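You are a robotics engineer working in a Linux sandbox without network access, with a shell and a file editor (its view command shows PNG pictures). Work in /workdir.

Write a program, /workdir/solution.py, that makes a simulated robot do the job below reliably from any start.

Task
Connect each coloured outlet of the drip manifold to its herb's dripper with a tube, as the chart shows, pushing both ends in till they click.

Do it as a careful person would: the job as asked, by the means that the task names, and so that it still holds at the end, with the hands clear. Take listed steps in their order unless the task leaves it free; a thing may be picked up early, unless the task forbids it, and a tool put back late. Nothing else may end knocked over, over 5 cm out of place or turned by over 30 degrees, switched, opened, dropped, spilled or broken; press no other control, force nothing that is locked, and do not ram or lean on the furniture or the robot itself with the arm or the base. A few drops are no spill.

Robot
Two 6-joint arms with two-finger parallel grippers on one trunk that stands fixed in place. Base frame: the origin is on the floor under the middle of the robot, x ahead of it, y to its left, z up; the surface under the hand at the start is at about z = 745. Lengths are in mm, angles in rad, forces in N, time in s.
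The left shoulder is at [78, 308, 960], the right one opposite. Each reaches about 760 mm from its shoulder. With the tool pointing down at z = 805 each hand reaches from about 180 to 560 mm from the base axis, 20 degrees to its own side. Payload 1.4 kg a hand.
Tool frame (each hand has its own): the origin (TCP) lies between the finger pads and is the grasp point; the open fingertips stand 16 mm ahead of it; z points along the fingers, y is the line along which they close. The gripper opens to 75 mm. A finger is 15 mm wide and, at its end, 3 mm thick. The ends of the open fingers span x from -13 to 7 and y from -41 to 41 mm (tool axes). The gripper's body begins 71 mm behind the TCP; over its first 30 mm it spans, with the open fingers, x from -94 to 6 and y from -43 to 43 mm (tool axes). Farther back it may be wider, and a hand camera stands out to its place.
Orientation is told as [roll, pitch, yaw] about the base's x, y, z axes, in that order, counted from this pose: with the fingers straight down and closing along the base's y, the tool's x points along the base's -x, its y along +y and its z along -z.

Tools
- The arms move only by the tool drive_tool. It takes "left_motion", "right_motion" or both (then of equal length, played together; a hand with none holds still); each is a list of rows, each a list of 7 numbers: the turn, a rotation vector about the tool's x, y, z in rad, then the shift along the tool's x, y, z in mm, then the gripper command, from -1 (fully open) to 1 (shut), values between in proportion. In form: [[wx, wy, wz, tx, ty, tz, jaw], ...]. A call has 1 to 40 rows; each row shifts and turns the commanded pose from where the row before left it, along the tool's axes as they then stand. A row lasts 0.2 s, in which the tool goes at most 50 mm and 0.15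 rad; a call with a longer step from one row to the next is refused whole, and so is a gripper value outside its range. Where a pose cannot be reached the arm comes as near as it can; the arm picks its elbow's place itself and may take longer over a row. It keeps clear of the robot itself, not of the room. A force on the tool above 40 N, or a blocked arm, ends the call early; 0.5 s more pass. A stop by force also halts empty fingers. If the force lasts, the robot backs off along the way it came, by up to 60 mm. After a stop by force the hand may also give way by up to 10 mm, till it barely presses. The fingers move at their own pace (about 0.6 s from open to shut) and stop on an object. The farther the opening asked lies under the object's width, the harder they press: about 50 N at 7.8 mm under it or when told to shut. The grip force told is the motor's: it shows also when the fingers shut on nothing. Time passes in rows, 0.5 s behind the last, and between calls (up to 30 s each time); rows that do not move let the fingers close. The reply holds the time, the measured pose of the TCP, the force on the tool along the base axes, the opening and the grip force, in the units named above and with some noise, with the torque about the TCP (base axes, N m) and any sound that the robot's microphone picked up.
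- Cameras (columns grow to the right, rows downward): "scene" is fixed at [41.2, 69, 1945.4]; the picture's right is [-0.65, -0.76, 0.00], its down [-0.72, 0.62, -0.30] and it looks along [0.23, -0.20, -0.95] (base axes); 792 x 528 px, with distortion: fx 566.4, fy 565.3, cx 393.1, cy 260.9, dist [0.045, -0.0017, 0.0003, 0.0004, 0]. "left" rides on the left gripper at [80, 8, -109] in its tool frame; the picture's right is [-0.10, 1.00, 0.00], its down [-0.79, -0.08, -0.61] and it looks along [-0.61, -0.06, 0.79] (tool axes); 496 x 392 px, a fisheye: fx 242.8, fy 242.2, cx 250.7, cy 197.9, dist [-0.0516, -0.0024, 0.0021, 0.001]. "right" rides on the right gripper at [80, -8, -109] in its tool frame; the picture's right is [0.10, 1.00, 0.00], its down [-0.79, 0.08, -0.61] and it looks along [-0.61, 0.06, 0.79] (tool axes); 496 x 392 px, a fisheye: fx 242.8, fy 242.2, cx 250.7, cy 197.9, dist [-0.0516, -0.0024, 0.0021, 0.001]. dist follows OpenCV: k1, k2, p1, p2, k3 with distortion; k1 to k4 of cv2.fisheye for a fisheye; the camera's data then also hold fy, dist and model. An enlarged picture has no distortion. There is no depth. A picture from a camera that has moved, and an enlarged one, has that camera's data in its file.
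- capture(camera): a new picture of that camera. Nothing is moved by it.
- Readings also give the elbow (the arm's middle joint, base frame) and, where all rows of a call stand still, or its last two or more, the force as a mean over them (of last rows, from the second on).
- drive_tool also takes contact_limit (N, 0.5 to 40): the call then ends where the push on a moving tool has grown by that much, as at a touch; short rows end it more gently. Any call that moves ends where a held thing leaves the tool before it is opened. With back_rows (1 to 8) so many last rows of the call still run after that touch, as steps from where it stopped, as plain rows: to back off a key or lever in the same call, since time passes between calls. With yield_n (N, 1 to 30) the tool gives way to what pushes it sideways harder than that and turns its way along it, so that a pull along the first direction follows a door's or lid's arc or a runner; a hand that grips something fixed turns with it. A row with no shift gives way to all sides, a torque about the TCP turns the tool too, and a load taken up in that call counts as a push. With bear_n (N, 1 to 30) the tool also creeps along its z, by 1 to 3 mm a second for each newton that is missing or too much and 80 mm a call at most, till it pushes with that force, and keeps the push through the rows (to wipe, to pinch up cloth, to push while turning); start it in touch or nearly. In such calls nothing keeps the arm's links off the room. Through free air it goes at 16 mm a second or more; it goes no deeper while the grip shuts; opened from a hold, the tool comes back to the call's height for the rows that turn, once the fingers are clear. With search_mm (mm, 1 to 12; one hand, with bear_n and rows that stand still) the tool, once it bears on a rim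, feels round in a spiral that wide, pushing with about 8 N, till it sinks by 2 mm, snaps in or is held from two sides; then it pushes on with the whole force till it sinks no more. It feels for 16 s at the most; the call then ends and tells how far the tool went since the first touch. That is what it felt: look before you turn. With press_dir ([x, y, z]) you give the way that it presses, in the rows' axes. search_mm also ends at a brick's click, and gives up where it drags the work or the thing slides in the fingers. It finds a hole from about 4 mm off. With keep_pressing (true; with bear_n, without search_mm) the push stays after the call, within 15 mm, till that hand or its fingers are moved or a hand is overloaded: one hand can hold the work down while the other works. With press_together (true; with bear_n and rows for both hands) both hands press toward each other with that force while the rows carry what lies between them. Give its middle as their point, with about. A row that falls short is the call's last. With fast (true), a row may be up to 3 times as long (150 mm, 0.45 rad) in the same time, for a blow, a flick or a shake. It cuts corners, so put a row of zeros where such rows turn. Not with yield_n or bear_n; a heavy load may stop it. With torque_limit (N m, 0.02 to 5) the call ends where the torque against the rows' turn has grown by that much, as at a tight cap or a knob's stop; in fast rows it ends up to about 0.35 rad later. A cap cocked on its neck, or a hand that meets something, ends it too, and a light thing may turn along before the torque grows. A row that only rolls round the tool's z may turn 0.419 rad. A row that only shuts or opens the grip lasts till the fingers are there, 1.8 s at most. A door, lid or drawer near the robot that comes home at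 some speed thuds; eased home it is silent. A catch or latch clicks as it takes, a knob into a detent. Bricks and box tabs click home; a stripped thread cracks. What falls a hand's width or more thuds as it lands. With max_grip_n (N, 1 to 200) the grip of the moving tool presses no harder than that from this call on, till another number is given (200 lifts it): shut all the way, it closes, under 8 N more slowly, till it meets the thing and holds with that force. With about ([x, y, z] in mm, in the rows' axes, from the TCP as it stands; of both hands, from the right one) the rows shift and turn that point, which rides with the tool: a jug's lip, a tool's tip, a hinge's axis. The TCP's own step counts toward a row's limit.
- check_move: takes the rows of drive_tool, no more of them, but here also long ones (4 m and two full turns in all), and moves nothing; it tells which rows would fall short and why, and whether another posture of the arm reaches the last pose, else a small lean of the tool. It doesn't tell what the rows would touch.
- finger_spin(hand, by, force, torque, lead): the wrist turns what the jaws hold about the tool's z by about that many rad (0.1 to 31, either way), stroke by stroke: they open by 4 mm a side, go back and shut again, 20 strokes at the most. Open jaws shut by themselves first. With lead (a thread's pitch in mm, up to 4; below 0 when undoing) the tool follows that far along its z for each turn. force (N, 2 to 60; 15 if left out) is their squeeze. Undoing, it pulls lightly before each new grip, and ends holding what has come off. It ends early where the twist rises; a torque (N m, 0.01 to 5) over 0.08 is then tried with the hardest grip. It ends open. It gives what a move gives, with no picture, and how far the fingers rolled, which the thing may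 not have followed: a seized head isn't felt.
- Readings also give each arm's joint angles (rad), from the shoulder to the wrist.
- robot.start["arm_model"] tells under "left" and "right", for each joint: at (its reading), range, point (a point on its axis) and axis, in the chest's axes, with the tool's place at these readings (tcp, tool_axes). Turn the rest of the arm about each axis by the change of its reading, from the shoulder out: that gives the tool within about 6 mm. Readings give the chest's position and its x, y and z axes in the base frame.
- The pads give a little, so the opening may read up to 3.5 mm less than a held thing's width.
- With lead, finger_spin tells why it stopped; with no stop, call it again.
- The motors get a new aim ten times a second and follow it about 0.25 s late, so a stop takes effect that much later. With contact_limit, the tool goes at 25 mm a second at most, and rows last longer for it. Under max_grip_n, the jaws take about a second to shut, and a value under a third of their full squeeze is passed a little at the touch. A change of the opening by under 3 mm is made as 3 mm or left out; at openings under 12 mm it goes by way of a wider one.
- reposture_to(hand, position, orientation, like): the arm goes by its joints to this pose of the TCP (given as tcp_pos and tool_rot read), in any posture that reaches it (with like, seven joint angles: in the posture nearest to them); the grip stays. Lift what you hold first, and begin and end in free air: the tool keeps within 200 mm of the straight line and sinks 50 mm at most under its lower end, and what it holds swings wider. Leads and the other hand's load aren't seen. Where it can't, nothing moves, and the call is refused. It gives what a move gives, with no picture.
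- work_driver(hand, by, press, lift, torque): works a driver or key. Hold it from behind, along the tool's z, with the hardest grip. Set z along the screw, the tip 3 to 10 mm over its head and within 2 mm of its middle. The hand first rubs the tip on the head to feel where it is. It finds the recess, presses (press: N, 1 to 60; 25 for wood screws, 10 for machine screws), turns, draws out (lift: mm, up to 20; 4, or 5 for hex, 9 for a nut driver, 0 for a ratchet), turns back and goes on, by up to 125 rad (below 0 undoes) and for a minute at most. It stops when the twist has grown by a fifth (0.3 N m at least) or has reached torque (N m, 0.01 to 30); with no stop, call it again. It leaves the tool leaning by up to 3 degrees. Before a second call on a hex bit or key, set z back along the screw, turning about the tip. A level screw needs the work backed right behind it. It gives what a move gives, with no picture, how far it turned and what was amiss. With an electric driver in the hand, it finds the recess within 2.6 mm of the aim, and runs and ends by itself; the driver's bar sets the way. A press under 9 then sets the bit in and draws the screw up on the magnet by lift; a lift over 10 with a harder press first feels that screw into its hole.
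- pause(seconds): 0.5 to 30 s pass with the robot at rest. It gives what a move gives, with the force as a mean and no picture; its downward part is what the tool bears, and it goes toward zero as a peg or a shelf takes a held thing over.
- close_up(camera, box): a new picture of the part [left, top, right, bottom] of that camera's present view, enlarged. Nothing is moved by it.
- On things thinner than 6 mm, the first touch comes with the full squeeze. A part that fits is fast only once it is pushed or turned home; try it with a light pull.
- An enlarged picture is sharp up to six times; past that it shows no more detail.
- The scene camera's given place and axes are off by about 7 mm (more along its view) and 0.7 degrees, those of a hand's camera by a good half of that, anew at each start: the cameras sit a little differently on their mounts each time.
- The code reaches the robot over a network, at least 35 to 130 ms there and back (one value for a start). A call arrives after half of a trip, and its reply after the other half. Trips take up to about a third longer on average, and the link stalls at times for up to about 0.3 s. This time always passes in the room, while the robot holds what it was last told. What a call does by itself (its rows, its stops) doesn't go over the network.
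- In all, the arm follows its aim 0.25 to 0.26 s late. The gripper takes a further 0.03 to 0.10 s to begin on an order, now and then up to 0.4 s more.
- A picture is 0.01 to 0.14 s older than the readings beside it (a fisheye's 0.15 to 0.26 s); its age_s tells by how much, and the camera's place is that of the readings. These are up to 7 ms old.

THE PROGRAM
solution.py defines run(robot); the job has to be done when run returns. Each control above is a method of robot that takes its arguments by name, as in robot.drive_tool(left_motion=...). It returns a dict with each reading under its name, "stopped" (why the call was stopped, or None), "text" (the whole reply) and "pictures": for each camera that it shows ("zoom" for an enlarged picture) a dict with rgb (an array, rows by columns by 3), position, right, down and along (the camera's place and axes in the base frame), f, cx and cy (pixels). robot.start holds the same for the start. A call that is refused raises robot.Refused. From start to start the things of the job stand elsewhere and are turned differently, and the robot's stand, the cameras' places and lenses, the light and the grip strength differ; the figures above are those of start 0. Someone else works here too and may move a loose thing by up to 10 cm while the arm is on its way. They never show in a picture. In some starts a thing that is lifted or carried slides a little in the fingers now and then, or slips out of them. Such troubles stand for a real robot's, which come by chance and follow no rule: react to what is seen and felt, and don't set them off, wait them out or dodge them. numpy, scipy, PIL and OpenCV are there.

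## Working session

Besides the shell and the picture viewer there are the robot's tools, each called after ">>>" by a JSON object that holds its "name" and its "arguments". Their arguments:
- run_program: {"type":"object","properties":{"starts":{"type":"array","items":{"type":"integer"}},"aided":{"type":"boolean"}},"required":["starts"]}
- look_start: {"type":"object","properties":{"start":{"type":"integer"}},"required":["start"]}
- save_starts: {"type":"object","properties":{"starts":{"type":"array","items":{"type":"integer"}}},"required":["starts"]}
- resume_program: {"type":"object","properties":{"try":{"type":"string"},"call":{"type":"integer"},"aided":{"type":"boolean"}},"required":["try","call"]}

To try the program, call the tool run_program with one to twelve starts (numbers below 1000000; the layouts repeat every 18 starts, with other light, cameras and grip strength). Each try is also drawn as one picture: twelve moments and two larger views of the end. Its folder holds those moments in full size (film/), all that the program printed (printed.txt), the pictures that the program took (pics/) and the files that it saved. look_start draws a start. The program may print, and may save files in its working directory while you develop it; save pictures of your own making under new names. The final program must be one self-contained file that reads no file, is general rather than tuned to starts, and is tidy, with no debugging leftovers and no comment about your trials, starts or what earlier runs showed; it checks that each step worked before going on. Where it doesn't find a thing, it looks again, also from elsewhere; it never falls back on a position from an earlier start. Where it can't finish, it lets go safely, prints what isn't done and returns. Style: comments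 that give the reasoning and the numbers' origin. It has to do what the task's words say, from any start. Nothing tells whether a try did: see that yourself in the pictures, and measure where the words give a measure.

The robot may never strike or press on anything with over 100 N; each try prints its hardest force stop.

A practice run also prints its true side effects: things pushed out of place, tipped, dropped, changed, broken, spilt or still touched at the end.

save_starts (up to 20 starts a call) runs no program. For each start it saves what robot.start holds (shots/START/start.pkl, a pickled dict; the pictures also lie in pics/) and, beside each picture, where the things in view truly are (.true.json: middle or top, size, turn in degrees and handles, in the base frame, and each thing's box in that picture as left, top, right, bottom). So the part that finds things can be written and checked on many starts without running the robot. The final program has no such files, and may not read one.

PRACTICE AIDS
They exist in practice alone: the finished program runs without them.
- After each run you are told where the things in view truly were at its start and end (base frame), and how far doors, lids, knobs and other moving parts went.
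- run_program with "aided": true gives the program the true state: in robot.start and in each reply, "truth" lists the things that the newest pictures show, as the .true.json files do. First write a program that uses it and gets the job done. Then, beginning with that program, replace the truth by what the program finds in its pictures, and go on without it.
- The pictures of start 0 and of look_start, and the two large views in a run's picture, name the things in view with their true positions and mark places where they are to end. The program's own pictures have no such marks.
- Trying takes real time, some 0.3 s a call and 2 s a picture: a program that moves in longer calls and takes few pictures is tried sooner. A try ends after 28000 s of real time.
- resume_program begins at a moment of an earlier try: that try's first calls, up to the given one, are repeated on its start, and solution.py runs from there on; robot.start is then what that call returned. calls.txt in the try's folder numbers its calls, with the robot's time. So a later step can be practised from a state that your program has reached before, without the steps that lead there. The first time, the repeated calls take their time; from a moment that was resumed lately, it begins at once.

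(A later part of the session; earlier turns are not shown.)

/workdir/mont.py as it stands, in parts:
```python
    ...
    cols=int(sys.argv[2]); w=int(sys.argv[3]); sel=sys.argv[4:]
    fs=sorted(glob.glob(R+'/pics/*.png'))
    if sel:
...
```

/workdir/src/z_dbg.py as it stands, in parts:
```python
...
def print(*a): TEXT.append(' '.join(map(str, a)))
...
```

View /workdir/v/a.png

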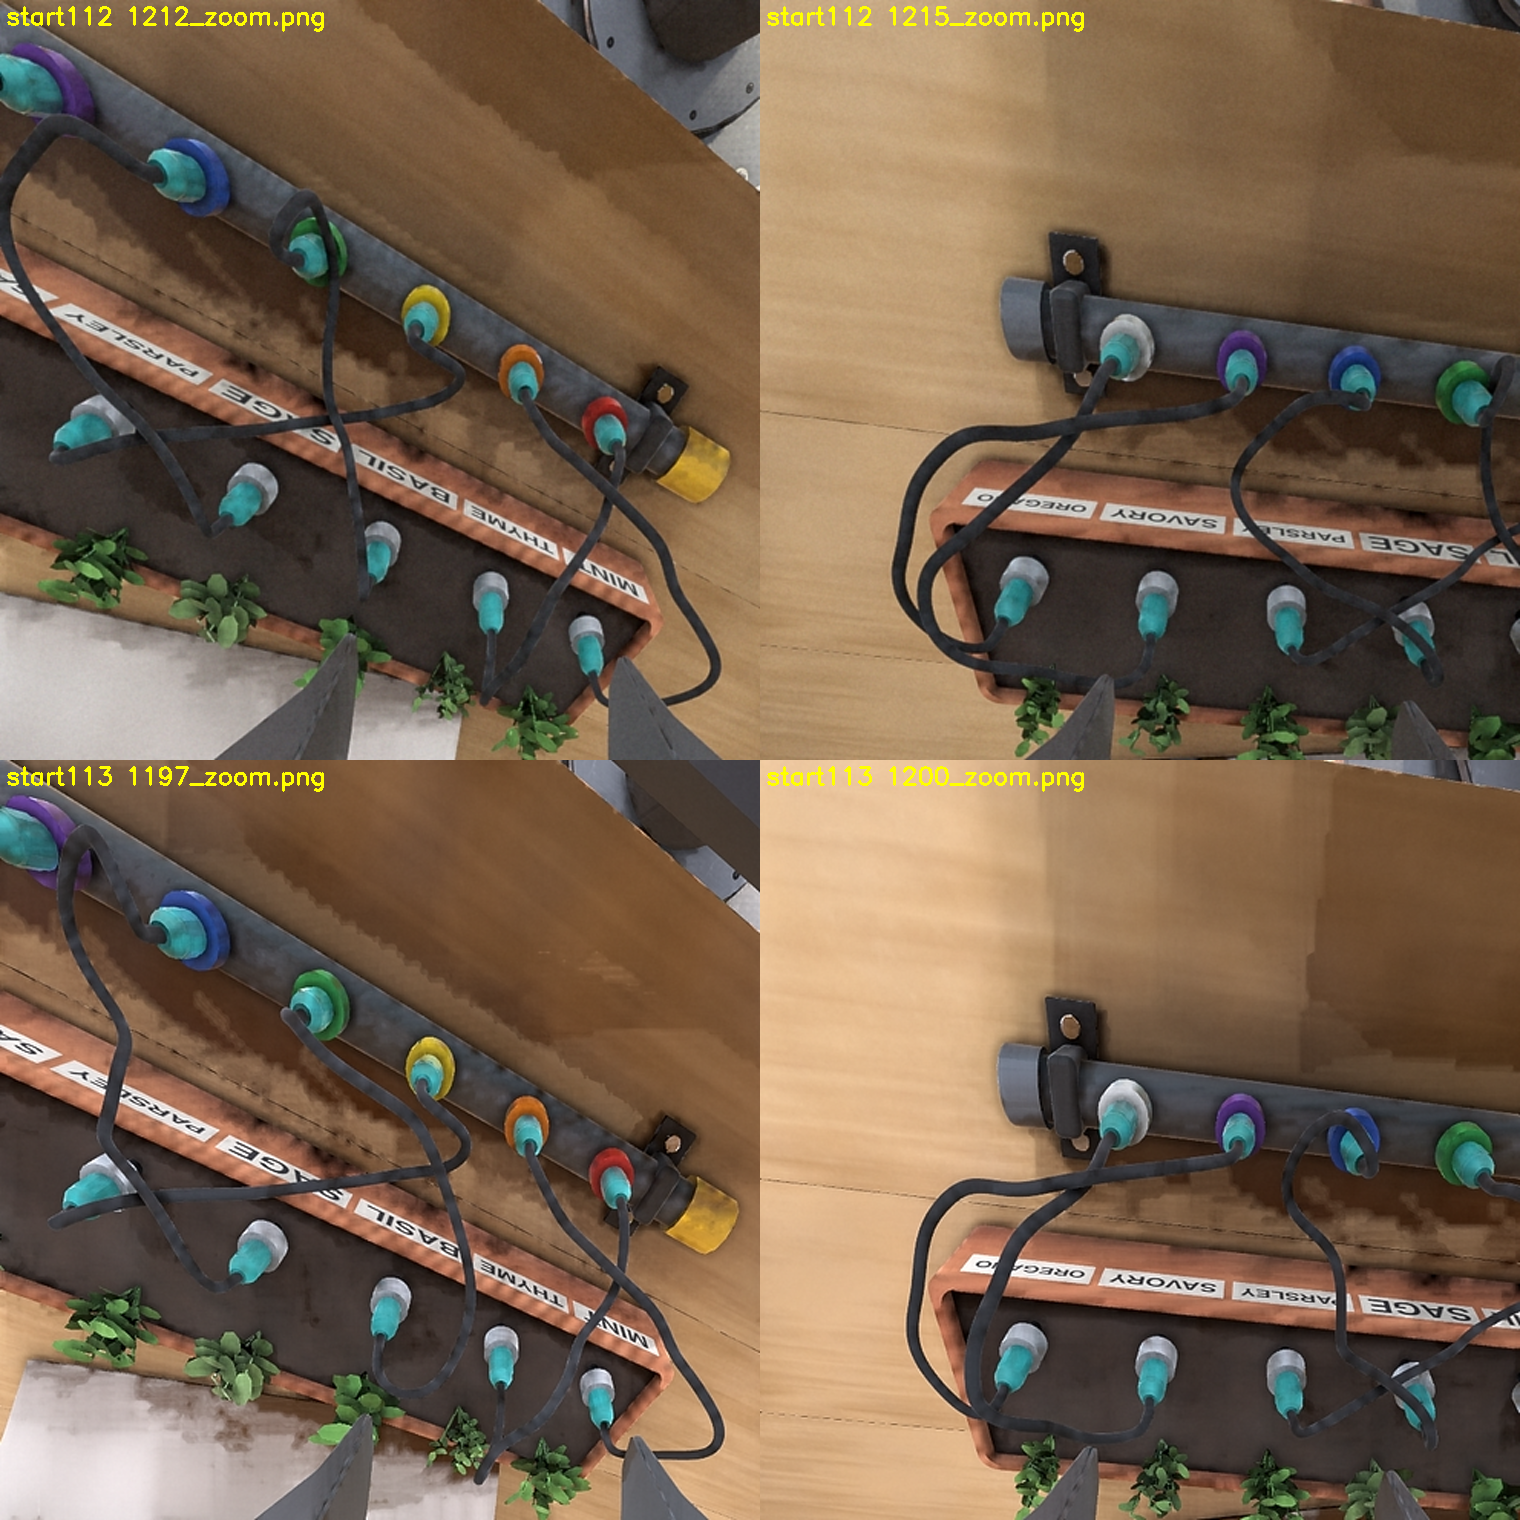

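>>> {"name": "run_program", "arguments": {"starts": [114,115,116,117,118,119,120,121]}}

```text
start 114: the program ran to its end; ended at 2205 s after 1507 calls; force stops 0; side effects: none; picture: runs/052_start114/film.png
truly, at the start (base frame, mm): drip tube middle [478.0, 364.0, 749.0]; tube connector middle [318.0, 360.0, 752.0], turned -89.0 degrees; tube connector middle [638.0, 367.0, 752.0], turned -89.0 degrees; drip tube middle [556.0, -234.0, 749.0]; tube connector middle [396.0, -226.0, 752.0], turned -94.0 degrees; tube connector middle [716.0, -240.0, 752.0], turned -93.0 degrees; drip tube middle [465.0, 410.0, 749.0]; tube connector middle [305.0, 415.0, 752.0], turned -92.0 degrees; tube connector middle [625.0, 407.0, 752.0], turned -92.0 degrees; drip tube middle [562.0, -324.0, 749.0]; tube connector middle [402.0, -322.0, 752.0], turned -91.0 degrees; tube connector middle [723.0, -326.0, 752.0], turned -91.0 degrees; drip tube middle [525.0, 428.0, 749.0]; tube connector middle [365.0, 424.0, 752.0], turned -90.0 degrees; tube connector middle [685.0, 430.0, 752.0], turned -89.0 degrees; drip tube middle [518.0, -387.0, 749.0]
truly, at the end (base frame, mm): drip tube middle [425.0, 73.0, 851.0]; tube connector middle [484.0, 124.0, 855.0], turned 92.0 degrees; tube connector middle [380.0, 50.0, 807.0], turned -79.0 degrees; drip tube middle [418.0, -132.0, 901.0]; tube connector middle [485.0, -172.0, 855.0], turned -174.0 degrees; tube connector middle [380.0, -62.0, 807.0], turned 44.0 degrees; drip tube middle [439.0, 56.0, 883.0]; tube connector middle [380.0, -5.0, 808.0], turned 131.0 degrees; tube connector middle [485.0, 50.0, 855.0], turned 115.0 degrees; drip tube middle [434.0, 58.0, 842.0]; tube connector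 middle [380.0, 106.0, 807.0], turned -97.0 degrees; tube connector middle [485.0, -24.0, 856.0], turned 28.0 degrees; drip tube middle [420.0, 232.0, 903.0]; tube connector middle [485.0, 272.0, 855.0], turned -6.0 degrees; tube connector middle [380.0, 162.0, 807.0], turned 124.0 degrees; drip tube middle [433.0, -98.0, 910.0]
Setback with the tube from outlet 3 to dripper 5 (counted from the left): the spigot does not find the hole
Setback with the tube from outlet 3 to dripper 5 (counted from the left): the hand does not get down to the connector
Setback with the tube from outlet 3 to dripper 5 (counted from the left): the hand does not get down to the connector
Setback with the tube from outlet 4 to dripper 3 (counted from the left): the fingers get no good hold
Setback with the tube from outlet 4 to dripper 3 (counted from the left): the connector is not in the hand
Done: the tube from outlet 1 to dripper 2 (counted from the left)
Done: the tube from outlet 2 to dripper 1 (counted from the left)
Done: the tube from outlet 3 to dripper 5 (counted from the left)
Done: the tube from outlet 4 to dripper 3 (counted from the left)
Done: the tube from outlet 5 to dripper 4 (counted from the left)
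Done: the tube from outlet 6 to dripper 7 (counted from the left)
Done: the tube from outlet 7 to dripper 6 (counted from the left)

start 115: the program ran to its end; ended at 1512 s after 1008 calls; force stops 1, the hardest at 44 N; side effects: none; picture: runs/052_start115/film.png
truly, at the start (base frame, mm): drip tube middle [458.0, 89.0, 749.0]; tube connector middle [302.0, 54.0, 752.0], turned -77.0 degrees; tube connector middle [615.0, 124.0, 752.0], turned -77.0 degrees; drip tube middle [479.0, -575.0, 749.0]; tube connector middle [322.0, -543.0, 752.0], turned -102.0 degrees; tube connector middle [635.0, -608.0, 752.0], turned -102.0 degrees; drip tube middle [375.0, 132.0, 749.0]; tube connector middle [217.0, 118.0, 752.0], turned -91.0 degrees; tube connector middle [530.0, 170.0, 752.0], turned -73.0 degrees; drip tube middle [375.0, -606.0, 749.0]; tube connector middle [215.0, -599.0, 752.0], turned -92.0 degrees; tube connector middle [535.0, -613.0, 752.0], turned -93.0 degrees; drip tube middle [456.0, 175.0, 749.0]; tube connector middle [301.0, 137.0, 752.0], turned -77.0 degrees; tube connector middle [612.0, 211.0, 752.0], turned -76.0 degrees; drip tube middle [438.0, -673.0, 749.0]
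truly, at the end (base frame, mm): drip tube middle [325.0, -84.0, 891.0]; tube connector middle [385.0, -28.0, 855.0], turned 52.0 degrees; tube connector middle [280.0, -138.0, 807.0], turned 18.0 degrees; drip tube middle [327.0, -251.0, 897.0]; tube connector middle [281.0, -306.0, 807.0], turned 144.0 degrees; tube connector middle [386.0, -250.0, 855.0], turned -176.0 degrees; drip tube middle [325.0, -239.0, 868.0]; tube connector middle [279.0, -194.0, 807.0], turned 13.0 degrees; tube connector middle [385.0, -324.0, 855.0], turned 18.0 degrees; drip tube middle [337.0, -420.0, 900.0]; tube connector middle [385.0, -472.0, 855.0], turned 153.0 degrees; tube connector middle [280.0, -362.0, 807.0], turned 143.0 degrees; drip tube middle [348.0, -98.0, 906.0]; tube connector middle [281.0, -82.0, 807.0], turned -31.0 degrees; tube connector middle [386.0, -102.0, 855.0], turned -36.0 degrees; drip tube middle [325.0, -434.0, 906.0]
Setback with the tube from outlet 6 to dripper 7 (counted from the left): stopped in row 4 (right hand): the force on the tool passed its limit at 44 N (the readings are from after the stop); the commanded pose is now the measured one
Setback with the tube from outlet 2 to dripper 1 (counted from the left): the hand does not get down to the connector
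Done: the tube from outlet 1 to dripper 2 (counted from the left)
Done: the tube from outlet 2 to dripper 1 (counted from the left)
Done: the tube from outlet 3 to dripper 5 (counted from the left)
Done: the tube from outlet 4 to dripper 3 (counted from the left)
Done: the tube from outlet 5 to dripper 4 (counted from the left)
Done: the tube from outlet 6 to dripper 7 (counted from the left)
Done: the tube from outlet 7 to dripper 6 (counted from the left)

start 116: the program ran to its end; ended at 2071 s after 1289 calls; force stops 0; side effects: none; picture: runs/052_start116/film.png
truly, at the start (base frame, mm): drip tube middle [471.0, 324.0, 749.0]; tube connector middle [311.0, 328.0, 752.0], turned -92.0 degrees; drip tube middle [550.0, -325.0, 750.0]; tube connector middle [390.0, -326.0, 752.0], turned -84.0 degrees; tube connector middle [709.0, -338.0, 752.0], turned -97.0 degrees; drip tube middle [440.0, 359.0, 749.0]; tube connector middle [280.0, 360.0, 752.0], turned -90.0 degrees; tube connector middle [600.0, 359.0, 752.0], turned -90.0 degrees; drip tube middle [425.0, -316.0, 749.0]; tube connector middle [271.0, -274.0, 752.0], turned -105.0 degrees; tube connector middle [580.0, -358.0, 752.0], turned -105.0 degrees; drip tube middle [404.0, 420.0, 749.0]; tube connector middle [259.0, 483.0, 752.0], turned -105.0 degrees; drip tube middle [576.0, -392.0, 749.0]; tube connector middle [417.0, -405.0, 752.0], turned -86.0 degrees; tube connector middle [736.0, -380.0, 752.0], turned -86.0 degrees
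truly, at the end (base frame, mm): drip tube middle [383.0, 7.0, 880.0]; tube connector middle [330.0, -56.0, 807.0], turned 138.0 degrees; tube connector middle [435.0, 0.0, 855.0], turned 106.0 degrees; drip tube middle [365.0, -193.0, 890.0]; tube connector middle [435.0, -222.0, 855.0], turned -174.0 degrees; tube connector middle [330.0, -112.0, 807.0], turned 37.0 degrees; drip tube middle [383.0, 66.0, 883.0]; tube connector middle [330.0, 0.0, 807.0], turned 120.0 degrees; tube connector middle [435.0, 74.0, 855.0], turned 86.0 degrees; drip tube middle [378.0, -152.0, 913.0]; tube connector middle [330.0, -168.0, 807.0], turned -142.0 degrees; tube connector middle [435.0, -148.0, 855.0], turned -158.0 degrees; drip tube middle [379.0, 150.0, 913.0]; tube connector middle [330.0, 168.0, 807.0], turned -18.0 degrees; tube connector middle [435.0, 148.0, 855.0], turned -42.0 degrees; drip tube middle [524.0, -484.0, 752.0]
Setback with the tube from outlet 2 to dripper 1 (counted from the left): the connector is not where it was seen
Done: the tube from outlet 1 to dripper 2 (counted from the left)
Not done: the tube from outlet 2 to dripper 1 (counted from the left)
Done: the tube from outlet 3 to dripper 5 (counted from the left)
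Done: the tube from outlet 4 to dripper 3 (counted from the left)
Done: the tube from outlet 5 to dripper 4 (counted from the left)
Done: the tube from outlet 6 to dripper 7 (counted from the left)
Done: the tube from outlet 7 to dripper 6 (counted from the left)

start 117: the program ran to its end; ended at 1527 s after 1032 calls; force stops 0; side effects: none; picture: runs/052_start117/film.png
truly, at the start (base frame, mm): drip tube middle [444.0, 158.0, 749.0]; tube connector middle [284.0, 140.0, 752.0], turned -84.0 degrees; tube connector middle [603.0, 174.0, 752.0], turned -84.0 degrees; drip tube middle [405.0, -446.0, 749.0]; tube connector middle [248.0, -416.0, 752.0], turned -104.0 degrees; tube connector middle [564.0, -457.0, 752.0], turned -92.0 degrees; drip tube middle [370.0, 202.0, 749.0]; tube connector middle [210.0, 206.0, 752.0], turned -91.0 degrees; tube connector middle [530.0, 200.0, 752.0], turned -91.0 degrees; drip tube middle [421.0, -515.0, 749.0]; tube connector middle [261.0, -513.0, 752.0], turned -91.0 degrees; tube connector middle [581.0, -517.0, 752.0], turned -91.0 degrees; drip tube middle [378.0, 239.0, 749.0]; tube connector middle [217.0, 238.0, 752.0], turned -90.0 degrees; tube connector middle [538.0, 238.0, 752.0], turned -90.0 degrees; drip tube middle [388.0, -597.0, 749.0]
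truly, at the end (base frame, mm): drip tube middle [365.0, 21.0, 875.0]; tube connector middle [385.0, -2.0, 855.0], turned -130.0 degrees; tube connector middle [280.0, 18.0, 807.0], turned 15.0 degrees; drip tube middle [324.0, -192.0, 902.0]; tube connector middle [279.0, -206.0, 807.0], turned 68.0 degrees; tube connector middle [385.0, -151.0, 855.0], turned 133.0 degrees; drip tube middle [319.0, 43.0, 893.0]; tube connector middle [385.0, 72.0, 855.0], turned 12.0 degrees; tube connector middle [280.0, -38.0, 807.0], turned 131.0 degrees; drip tube middle [314.0, -344.0, 888.0]; tube connector middle [385.0, -372.0, 855.0], turned 164.0 degrees; tube connector middle [280.0, -263.0, 807.0], turned 61.0 degrees; drip tube middle [316.0, -79.0, 868.0]; tube connector middle [280.0, -150.0, 807.0], turned 97.0 degrees; tube connector middle [385.0, -76.0, 855.0], turned 109.0 degrees; drip tube middle [332.0, -330.0, 903.0]
Setback with the tube from outlet 1 to dripper 2 (counted from the left): the connector has slid in the fingers
Done: the tube from outlet 1 to dripper 2 (counted from the left)
Done: the tube from outlet 2 to dripper 1 (counted from the left)
Done: the tube from outlet 3 to dripper 5 (counted from the left)
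Done: the tube from outlet 4 to dripper 3 (counted from the left)
Done: the tube from outlet 5 to dripper 4 (counted from the left)
Done: the tube from outlet 6 to dripper 7 (counted from the left)
Done: the tube from outlet 7 to dripper 6 (counted from the left)

start 118: the program ran to its end; ended at 1326 s after 966 calls; force stops 0; side effects: none; picture: runs/052_start118/film.png
truly, at the start (base frame, mm): drip tube middle [531.0, 287.0, 749.0]; tube connector middle [376.0, 328.0, 752.0], turned -105.0 degrees; tube connector middle [686.0, 245.0, 752.0], turned -105.0 degrees; drip tube middle [422.0, -287.0, 749.0]; tube connector middle [263.0, -276.0, 752.0], turned -94.0 degrees; tube connector middle [582.0, -298.0, 752.0], turned -94.0 degrees; drip tube middle [519.0, 351.0, 749.0]; tube connector middle [359.0, 365.0, 752.0], turned -95.0 degrees; tube connector middle [678.0, 339.0, 752.0], turned -95.0 degrees; drip tube middle [484.0, -369.0, 749.0]; tube connector middle [324.0, -367.0, 752.0], turned -90.0 degrees; tube connector middle [644.0, -370.0, 752.0], turned -91.0 degrees; drip tube middle [444.0, 385.0, 749.0]; tube connector middle [284.0, 376.0, 752.0], turned -87.0 degrees; tube connector middle [604.0, 393.0, 752.0], turned -87.0 degrees; drip tube middle [423.0, -442.0, 749.0]
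truly, at the end (base frame, mm): drip tube middle [366.0, 185.0, 898.0]; tube connector middle [435.0, 222.0, 855.0], turned -9.0 degrees; tube connector middle [330.0, 112.0, 807.0], turned 139.0 degrees; drip tube middle [367.0, -180.0, 903.0]; tube connector middle [435.0, -222.0, 855.0], turned -175.0 degrees; tube connector middle [329.0, -112.0, 807.0], turned 40.0 degrees; drip tube middle [388.0, 7.0, 878.0]; tube connector middle [330.0, -56.0, 807.0], turned 142.0 degrees; tube connector middle [436.0, 0.0, 855.0], turned 107.0 degrees; drip tube middle [373.0, 13.0, 846.0]; tube connector middle [331.0, 56.0, 807.0], turned 59.0 degrees; tube connector middle [435.0, -74.0, 855.0], turned 45.0 degrees; drip tube middle [385.0, 64.0, 885.0]; tube connector middle [330.0, 0.0, 807.0], turned 121.0 degrees; tube connector middle [436.0, 74.0, 855.0], turned 98.0 degrees; drip tube middle [384.0, -149.0, 912.0]
Done: the tube from outlet 1 to dripper 2 (counted from the left)
Done: the tube from outlet 2 to dripper 1 (counted from the left)
Done: the tube from outlet 3 to dripper 5 (counted from the left)
Done: the tube from outlet 4 to dripper 3 (counted from the left)
Done: the tube from outlet 5 to dripper 4 (counted from the left)
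Done: the tube from outlet 6 to dripper 7 (counted from the left)
Done: the tube from outlet 7 to dripper 6 (counted from the left)

start 119: the program ran to its end; ended at 2847 s after 1805 calls; force stops 5, the hardest at 48 N; side effects: none; picture: runs/052_start119/film.png
truly, at the start (base frame, mm): drip tube middle [416.0, 214.0, 749.0]; tube connector middle [256.0, 211.0, 752.0], turned -89.0 degrees; tube connector middle [576.0, 216.0, 752.0], turned -89.0 degrees; drip tube middle [403.0, -446.0, 749.0]; tube connector middle [258.0, -381.0, 752.0], turned -119.0 degrees; tube connector middle [557.0, -482.0, 752.0], turned -98.0 degrees; drip tube middle [340.0, 186.0, 749.0]; tube connector middle [180.0, 183.0, 752.0], turned -89.0 degrees; tube connector middle [500.0, 190.0, 752.0], turned -89.0 degrees; drip tube middle [378.0, -391.0, 751.0]; tube connector middle [220.0, -418.0, 752.0], turned 97.0 degrees; tube connector middle [532.0, -351.0, 753.0], turned 108.0 degrees; drip tube middle [391.0, 295.0, 749.0]; tube connector middle [231.0, 291.0, 752.0], turned -89.0 degrees; tube connector middle [551.0, 298.0, 752.0], turned -89.0 degrees; drip tube middle [370.0, -506.0, 749.0]
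truly, at the end (base frame, mm): drip tube middle [195.0, -100.0, 777.0]; tube connector middle [186.0, -87.0, 755.0], turned -13.0 degrees; tube connector middle [230.0, -101.0, 807.0], turned 158.0 degrees; drip tube middle [285.0, -272.0, 899.0]; tube connector middle [336.0, -322.0, 855.0], turned 144.0 degrees; tube connector middle [230.0, -212.0, 807.0], turned 110.0 degrees; drip tube middle [372.0, 89.0, 864.0]; tube connector middle [385.0, 189.0, 793.0], turned 177.0 degrees; tube connector middle [335.0, -25.0, 856.0], turned 179.0 degrees; drip tube middle [296.0, -282.0, 900.0]; tube connector middle [335.0, -248.0, 855.0], turned -18.0 degrees; tube connector middle [230.0, -268.0, 807.0], turned -93.0 degrees; drip tube middle [286.0, -94.0, 859.0]; tube connector middle [230.0, -156.0, 807.0], turned 25.0 degrees; tube connector middle [335.0, -100.0, 855.0], turned 87.0 degrees; drip tube middle [269.0, -81.0, 850.0]
 connector is not in the hand
Setback with the tube from outlet 4 to dripper 3 (counted from the left): this connector belongs to another tube
Setback with the tube from outlet 4 to dripper 3 (counted from the left): this connector belongs to another tube
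Setback with the tube from outlet 4 to dripper 3 (counted from the left): the fingers get no good hold
Setback with the tube from outlet 2 to dripper 1 (counted from the left): the connector cannot be reached
Setback with the tube from outlet 2 to dripper 1 (counted from the left): the connector has slid in the fingers
Setback with the tube from outlet 2 to dripper 1 (counted from the left): stopped in row 22 (left hand): the force on the tool passed its limit at 40 N (the readings are from after the stop); the commanded pose is now the measured one
Setback with the tube from outlet 2 to dripper 1 (counted from the left): the connector is not where it was seen
Setback with the tube from outlet 2 to dripper 1 (counted from the left): the connector cannot be reached
Setback with the tube from outlet 2 to dripper 1 (counted from the left): the connector is not where it was seen
Setback with the tube from outlet 2 to dripper 1 (counted from the left): the connector is not where it was seen
Setback with the tube from outlet 2 to dripper 1 (counted from the left): the connector is not where it was seen
Setback with the tube from outlet 2 to dripper 1 (counted from the left): the connector cannot be reached
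Setback with the tube from outlet 2 to dripper 1 (counted from the left): the connector is not where it was seen
Setback with the tube from outlet 2 to dripper 1 (counted from the left): the connector is not where it was seen
Setback with the tube from outlet 2 to dripper 1 (counted from the left): the connector is not where it was seen
Setback with the tube from outlet 2 to dripper 1 (counted from the left): the connector cannot be reached
Setback with the tube from outlet 2 to dripper 1 (counted from the left): the connector is not where it was seen
Done: the tube from outlet 1 to dripper 2 (counted from the left)
Not done: the tube from outlet 2 to dripper 1 (counted from the left)
Done: the tube from outlet 3 to dripper 5 (counted from the left)
Done: the tube from outlet 4 to dripper 3 (counted from the left)
Done: the tube from outlet 5 to dripper 4 (counted from the left)
Done: the tube from outlet 6 to dripper 7 (counted from the left)
Done: the tube from outlet 7 to dripper 6 (counted from the left)

start 120: the program ran to its end; ended at 1997 s after 1337 calls; force stops 0; side effects: none; picture: runs/052_start120/film.png
truly, at the start (base frame, mm): drip tube middle [563.0, 280.0, 752.0]; tube connector middle [408.0, 319.0, 752.0], turned 81.0 degrees; tube connector middle [711.0, 220.0, 752.0], turned 65.0 degrees; drip tube middle [453.0, -321.0, 749.0]; tube connector middle [293.0, -323.0, 752.0], turned -89.0 degrees; tube connector middle [613.0, -318.0, 752.0], turned -89.0 degrees; drip tube middle [457.0, 288.0, 749.0]; tube connector middle [297.0, 294.0, 752.0], turned -96.0 degrees; tube connector middle [617.0, 297.0, 752.0], turned -85.0 degrees; drip tube middle [445.0, -365.0, 749.0]; tube connector middle [285.0,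 -363.0, 752.0], turned -91.0 degrees; tube connector middle [605.0, -367.0, 752.0], turned -91.0 degrees; drip tube middle [454.0, 352.0, 749.0]; tube connector middle [296.0, 333.0, 752.0], turned -83.0 degrees; tube connector middle [614.0, 370.0, 752.0], turned -83.0 degrees; drip tube middle [534.0, -413.0, 749.0]
truly, at the end (base frame, mm): drip tube middle [370.0, 31.0, 858.0]; tube connector middle [330.0, 0.0, 807.0], turned -152.0 degrees; tube connector middle [434.0, 74.0, 855.0], turned 134.0 degrees; drip tube middle [371.0, -187.0, 896.0]; tube connector middle [435.0, -222.0, 856.0], turned -174.0 degrees; tube connector middle [330.0, -112.0, 807.0], turned 60.0 degrees; drip tube middle [361.0, 178.0, 898.0]; tube connector middle [435.0, 222.0, 855.0], turned 127.0 degrees; tube connector middle [330.0, 112.0, 807.0], turned 154.0 degrees; drip tube middle [384.0, -9.0, 900.0]; tube connector middle [435.0, -75.0, 855.0], turned -167.0 degrees; tube connector middle [330.0, 56.0, 807.0], turned 50.0 degrees; drip tube middle [383.0, 7.0, 881.0]; tube connector middle [330.0, -56.0, 807.0], turned 139.0 degrees; tube connector middle [435.0, 0.0, 855.0], turned 110.0 degrees; drip tube middle [402.0, -181.0, 883.0]
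Setback with the tube from outlet 4 to dripper 3 (counted from the left): the connector has slid in the fingers
Setback with the tube from outlet 4 to dripper 3 (counted from the left): the connector has slid in the fingers
Setback with the tube from outlet 4 to dripper 3 (counted from the left): the connector has slid in the fingers
Setback with the tube from outlet 4 to dripper 3 (counted from the left): the fingers get no good hold
Setback with the tube from outlet 2 to dripper 1 (counted from the left): the connector has slid in the fingers
Done: the tube from outlet 1 to dripper 2 (counted from the left)
Done: the tube from outlet 2 to dripper 1 (counted from the left)
Done: the tube from outlet 3 to dripper 5 (counted from the left)
Done: the tube from outlet 4 to dripper 3 (counted from the left)
Done: the tube from outlet 5 to dripper 4 (counted from the left)
Done: the tube from outlet 6 to dripper 7 (counted from the left)
Done: the tube from outlet 7 to dripper 6 (counted from the left)

start 121: the program ran to its end; ended at 1685 s after 1162 calls; force stops 0; side effects: none; picture: runs/052_start121/film.png
truly, at the start (base frame, mm): drip tube middle [430.0, 398.0, 749.0]; tube connector middle [274.0, 366.0, 752.0], turned -82.0 degrees; drip tube middle [504.0, -215.0, 749.0]; tube connector middle [344.0, -223.0, 752.0], turned -87.0 degrees; tube connector middle [664.0, -208.0, 752.0], turned -87.0 degrees; drip tube middle [470.0, 422.0, 751.0]; tube connector middle [318.0, 471.0, 752.0], turned -99.0 degrees; tube connector middle [610.0, 348.0, 752.0], turned -127.0 degrees; drip tube middle [482.0, -265.0, 749.0]; tube connector middle [322.0, -269.0, 752.0], turned -88.0 degrees; tube connector middle [642.0, -261.0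, 752.0], turned -88.0 degrees; drip tube middle [543.0, 489.0, 749.0]; tube connector middle [384.0, 508.0, 752.0], turned -97.0 degrees; tube connector middle [702.0, 468.0, 752.0], turned -97.0 degrees; drip tube middle [452.0, -345.0, 749.0]; tube connector middle [292.0, -342.0, 752.0], turned -91.0 degrees
truly, at the end (base frame, mm): drip tube middle [369.0, 277.0, 903.0]; tube connector middle [435.0, 322.0, 855.0], turned -122.0 degrees; tube connector middle [330.0, 212.0, 807.0], turned -115.0 degrees; drip tube middle [366.0, -96.0, 888.0]; tube connector middle [435.0, -122.0, 855.0], turned -173.0 degrees; tube connector middle [330.0, -13.0, 807.0], turned 33.0 degrees; drip tube middle [385.0, 102.0, 885.0]; tube connector middle [330.0, 44.0, 808.0], turned 95.0 degrees; tube connector middle [435.0, 100.0, 855.0], turned -162.0 degrees; drip tube middle [372.0, 114.0, 867.0]; tube connector middle [330.0, 156.0, 807.0], turned 141.0 degrees; tube connector middle [435.0, 27.0, 855.0], turned 36.0 degrees; drip tube middle [382.0, 149.0, 864.0]; tube connector middle [435.0, 173.0, 855.0], turned -141.0 degrees; tube connector middle [330.0, 100.0, 808.0], turned -160.0 degrees; drip tube middle [381.0, -52.0, 913.0]
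Setback with the tube from outlet 4 to dripper 3 (counted from the left): the connector is not in the hand
Setback with the tube from outlet 4 to dripper 3 (counted from the left): the hand does not get down to the connector
Done: the tube from outlet 1 to dripper 2 (counted from the left)
Done: the tube from outlet 2 to dripper 1 (counted from the left)
Done: the tube from outlet 3 to dripper 5 (counted from the left)
Done: the tube from outlet 4 to dripper 3 (counted from the left)
Done: the tube from outlet 5 to dripper 4 (counted from the left)
Done: the tube from outlet 6 to dripper 7 (counted from the left)
Done: the tube from outlet 7 to dripper 6 (counted from the left)
```

```bash
cd /workdir && cat runs/052_start119/printed.txt | cut -c1-200 | head -30; for s in 116 119; do ls runs/052_start$s/pics/*scene.png | xargs -n1 basename | sort -n | tr '\n' ' '; echo; done
```

```text
Setback with the tube from outlet 7 to dripper 6 (counted from the left): stopped in row 4 (right hand): the arm was blocked (hand on something outside); the commanded pose is now the measured one
Setback with the tube from outlet 4 to dripper 3 (counted from the left): the connector is not in the hand
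Setback with the tube from outlet 4 to dripper 3 (counted from the left): this connector belongs to another tube
Setback with the tube from outlet 4 to dripper 3 (counted from the left): this connector belongs to another tube
Setback with the tube from outlet 4 to dripper 3 (counted from the left): the fingers get no good hold
Setback with the tube from outlet 2 to dripper 1 (counted from the left): the connector cannot be reached
Setback with the tube from outlet 2 to dripper 1 (counted from the left): the connector has slid in the fingers
Setback with the tube from outlet 2 to dripper 1 (counted from the left): stopped in row 22 (left hand): the force on the tool passed its limit at 40 N (the readings are from after the stop); the comm
Setback with the tube from outlet 2 to dripper 1 (counted from the left): the connector is not where it was seen
Setback with the tube from outlet 2 to dripper 1 (counted from the left): the connector cannot be reached
Setback with the tube from outlet 2 to dripper 1 (counted from the left): the connector is not where it was seen
Setback with the tube from outlet 2 to dripper 1 (counted from the left): the connector is not where it was seen
Setback with the tube from outlet 2 to dripper 1 (counted from the left): the connector is not where it was seen
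Setback with the tube from outlet 2 to dripper 1 (counted from the left): the connector cannot be reached
Setback with the tube from outlet 2 to dripper 1 (counted from the left): the connector is not where it was seen
Setback with the tube from outlet 2 to dripper 1 (counted from the left): the connector is not where it was seen
Setback with the tube from outlet 2 to dripper 1 (counted from the left): the connector is not where it was seen
Setback with the tube from outlet 2 to dripper 1 (counted from the left): the connector cannot be reached
Setback with the tube from outlet 2 to dripper 1 (counted from the left): the connector is not where it was seen
Done: the tube from outlet 1 to dripper 2 (counted from the left)
Not done: the tube from outlet 2 to dripper 1 (counted from the left)
Done: the tube from outlet 3 to dripper 5 (counted from the left)
Done: the tube from outlet 4 to dripper 3 (counted from the left)
Done: the tube from outlet 5 to dripper 4 (counted from the left)
Done: the tube from outlet 6 to dripper 7 (counted from the left)
Done: the tube from outlet 7 to dripper 6 (counted from the left)
000_scene.png 004_scene.png 063_scene.png 203_scene.png 319_scene.png 459_scene.png 610_scene.png 757_scene.png 868_scene.png 
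000_scene.png 004_scene.png 005_scene.png 060_scene.png 314_scene.png 334_scene.png 459_scene.png 596_scene.png 761_scene.png 1258_scene.png 1427_scene.png 1747_scene.png 1795_scene.png 1854_scene.png 
```

View /workdir/runs/052_start116/film.png

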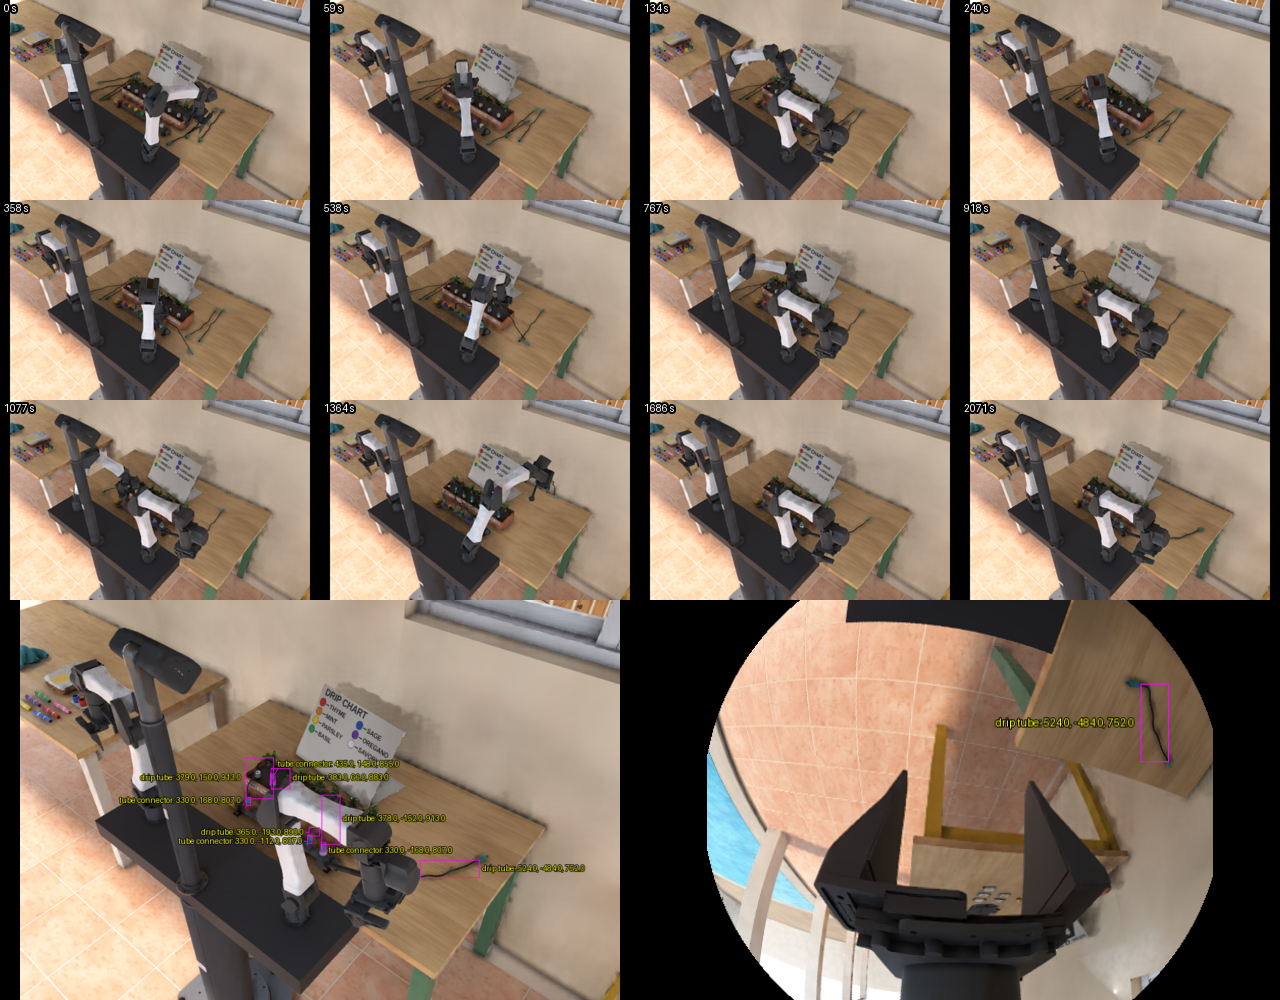

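View /workdir/runs/052_start119/film.png

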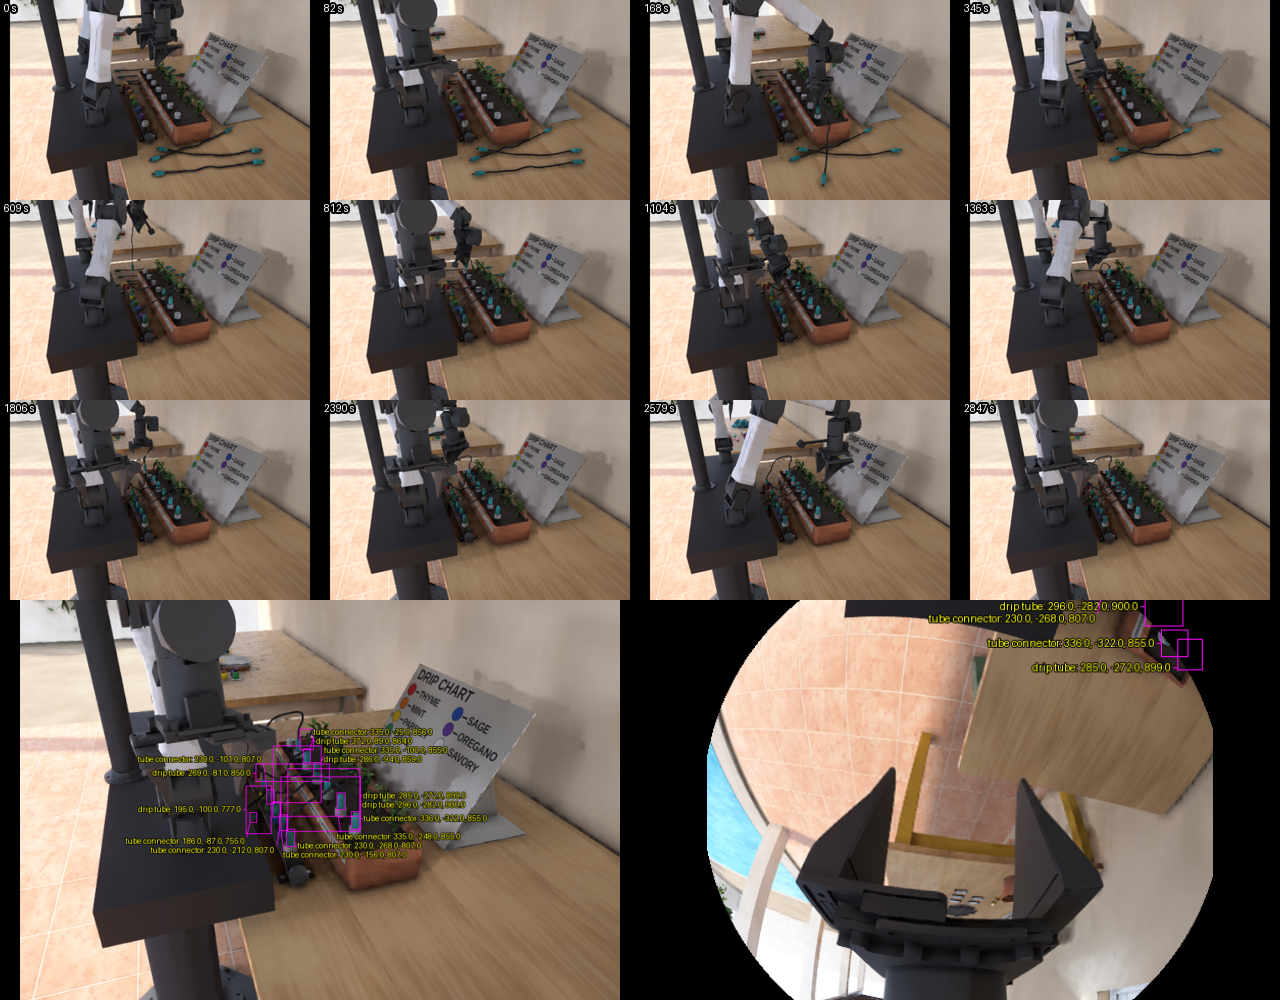

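```bash
cd /workdir && cat > pm.py <<'EOF'
# python pm.py RUNDIR COLS WIDTH KINDS FROM TO [STEP]: montage of a clean try's pictures
import sys,glob,os,cv2,numpy as np
d,cols,w,kinds,a,b=sys.argv[1],int(sys.argv[2]),int(sys.argv[3]),sys.argv[4].split(','),int(sys.argv[5]),int(sys.argv[6]); step=int(sys.argv[7]) if len(sys.argv)>7 else 1
num=lambda f:int(os.path.basename(f).split('_')[0])
F=[f for f in sorted(glob.glob(d+'/pics/*.png'),key=num) if a<=num(f)<=b and f[:-4].split('_')[-1] in kinds][::step]
print(len(F)); h=int(w*0.8); T=[]
for f in F[:cols*(4000//h)]:
    im=cv2.imread(f); s=min(w/im.shape[1],h/im.shape[0]); im=cv2.resize(im,None,fx=s,fy=s,interpolation=cv2.INTER_AREA); t=np.zeros((h,w,3),np.uint8); t[:im.shape[0],:im.shape[1]]=im[:h,:w]
    cv2.putText(t,os.path.basename(f)[:-4],(4,16),0,0.55,(0,255,255),2); T.append(t)
T+=[T[0]*0]*(-len(T)%cols)
cv2.imwrite(os.environ.get('O','v/a.png'),np.vstack([np.hstack(T[i:i+cols]) for i in range(0,len(T),cols)]))
EOF
python pm.py runs/052_start116 5 380 right,scene 960 1400 2; O=v/b.png python pm.py runs/052_start119 5 380 left,right,scene 760 1270 2
```

```text
12
19
```

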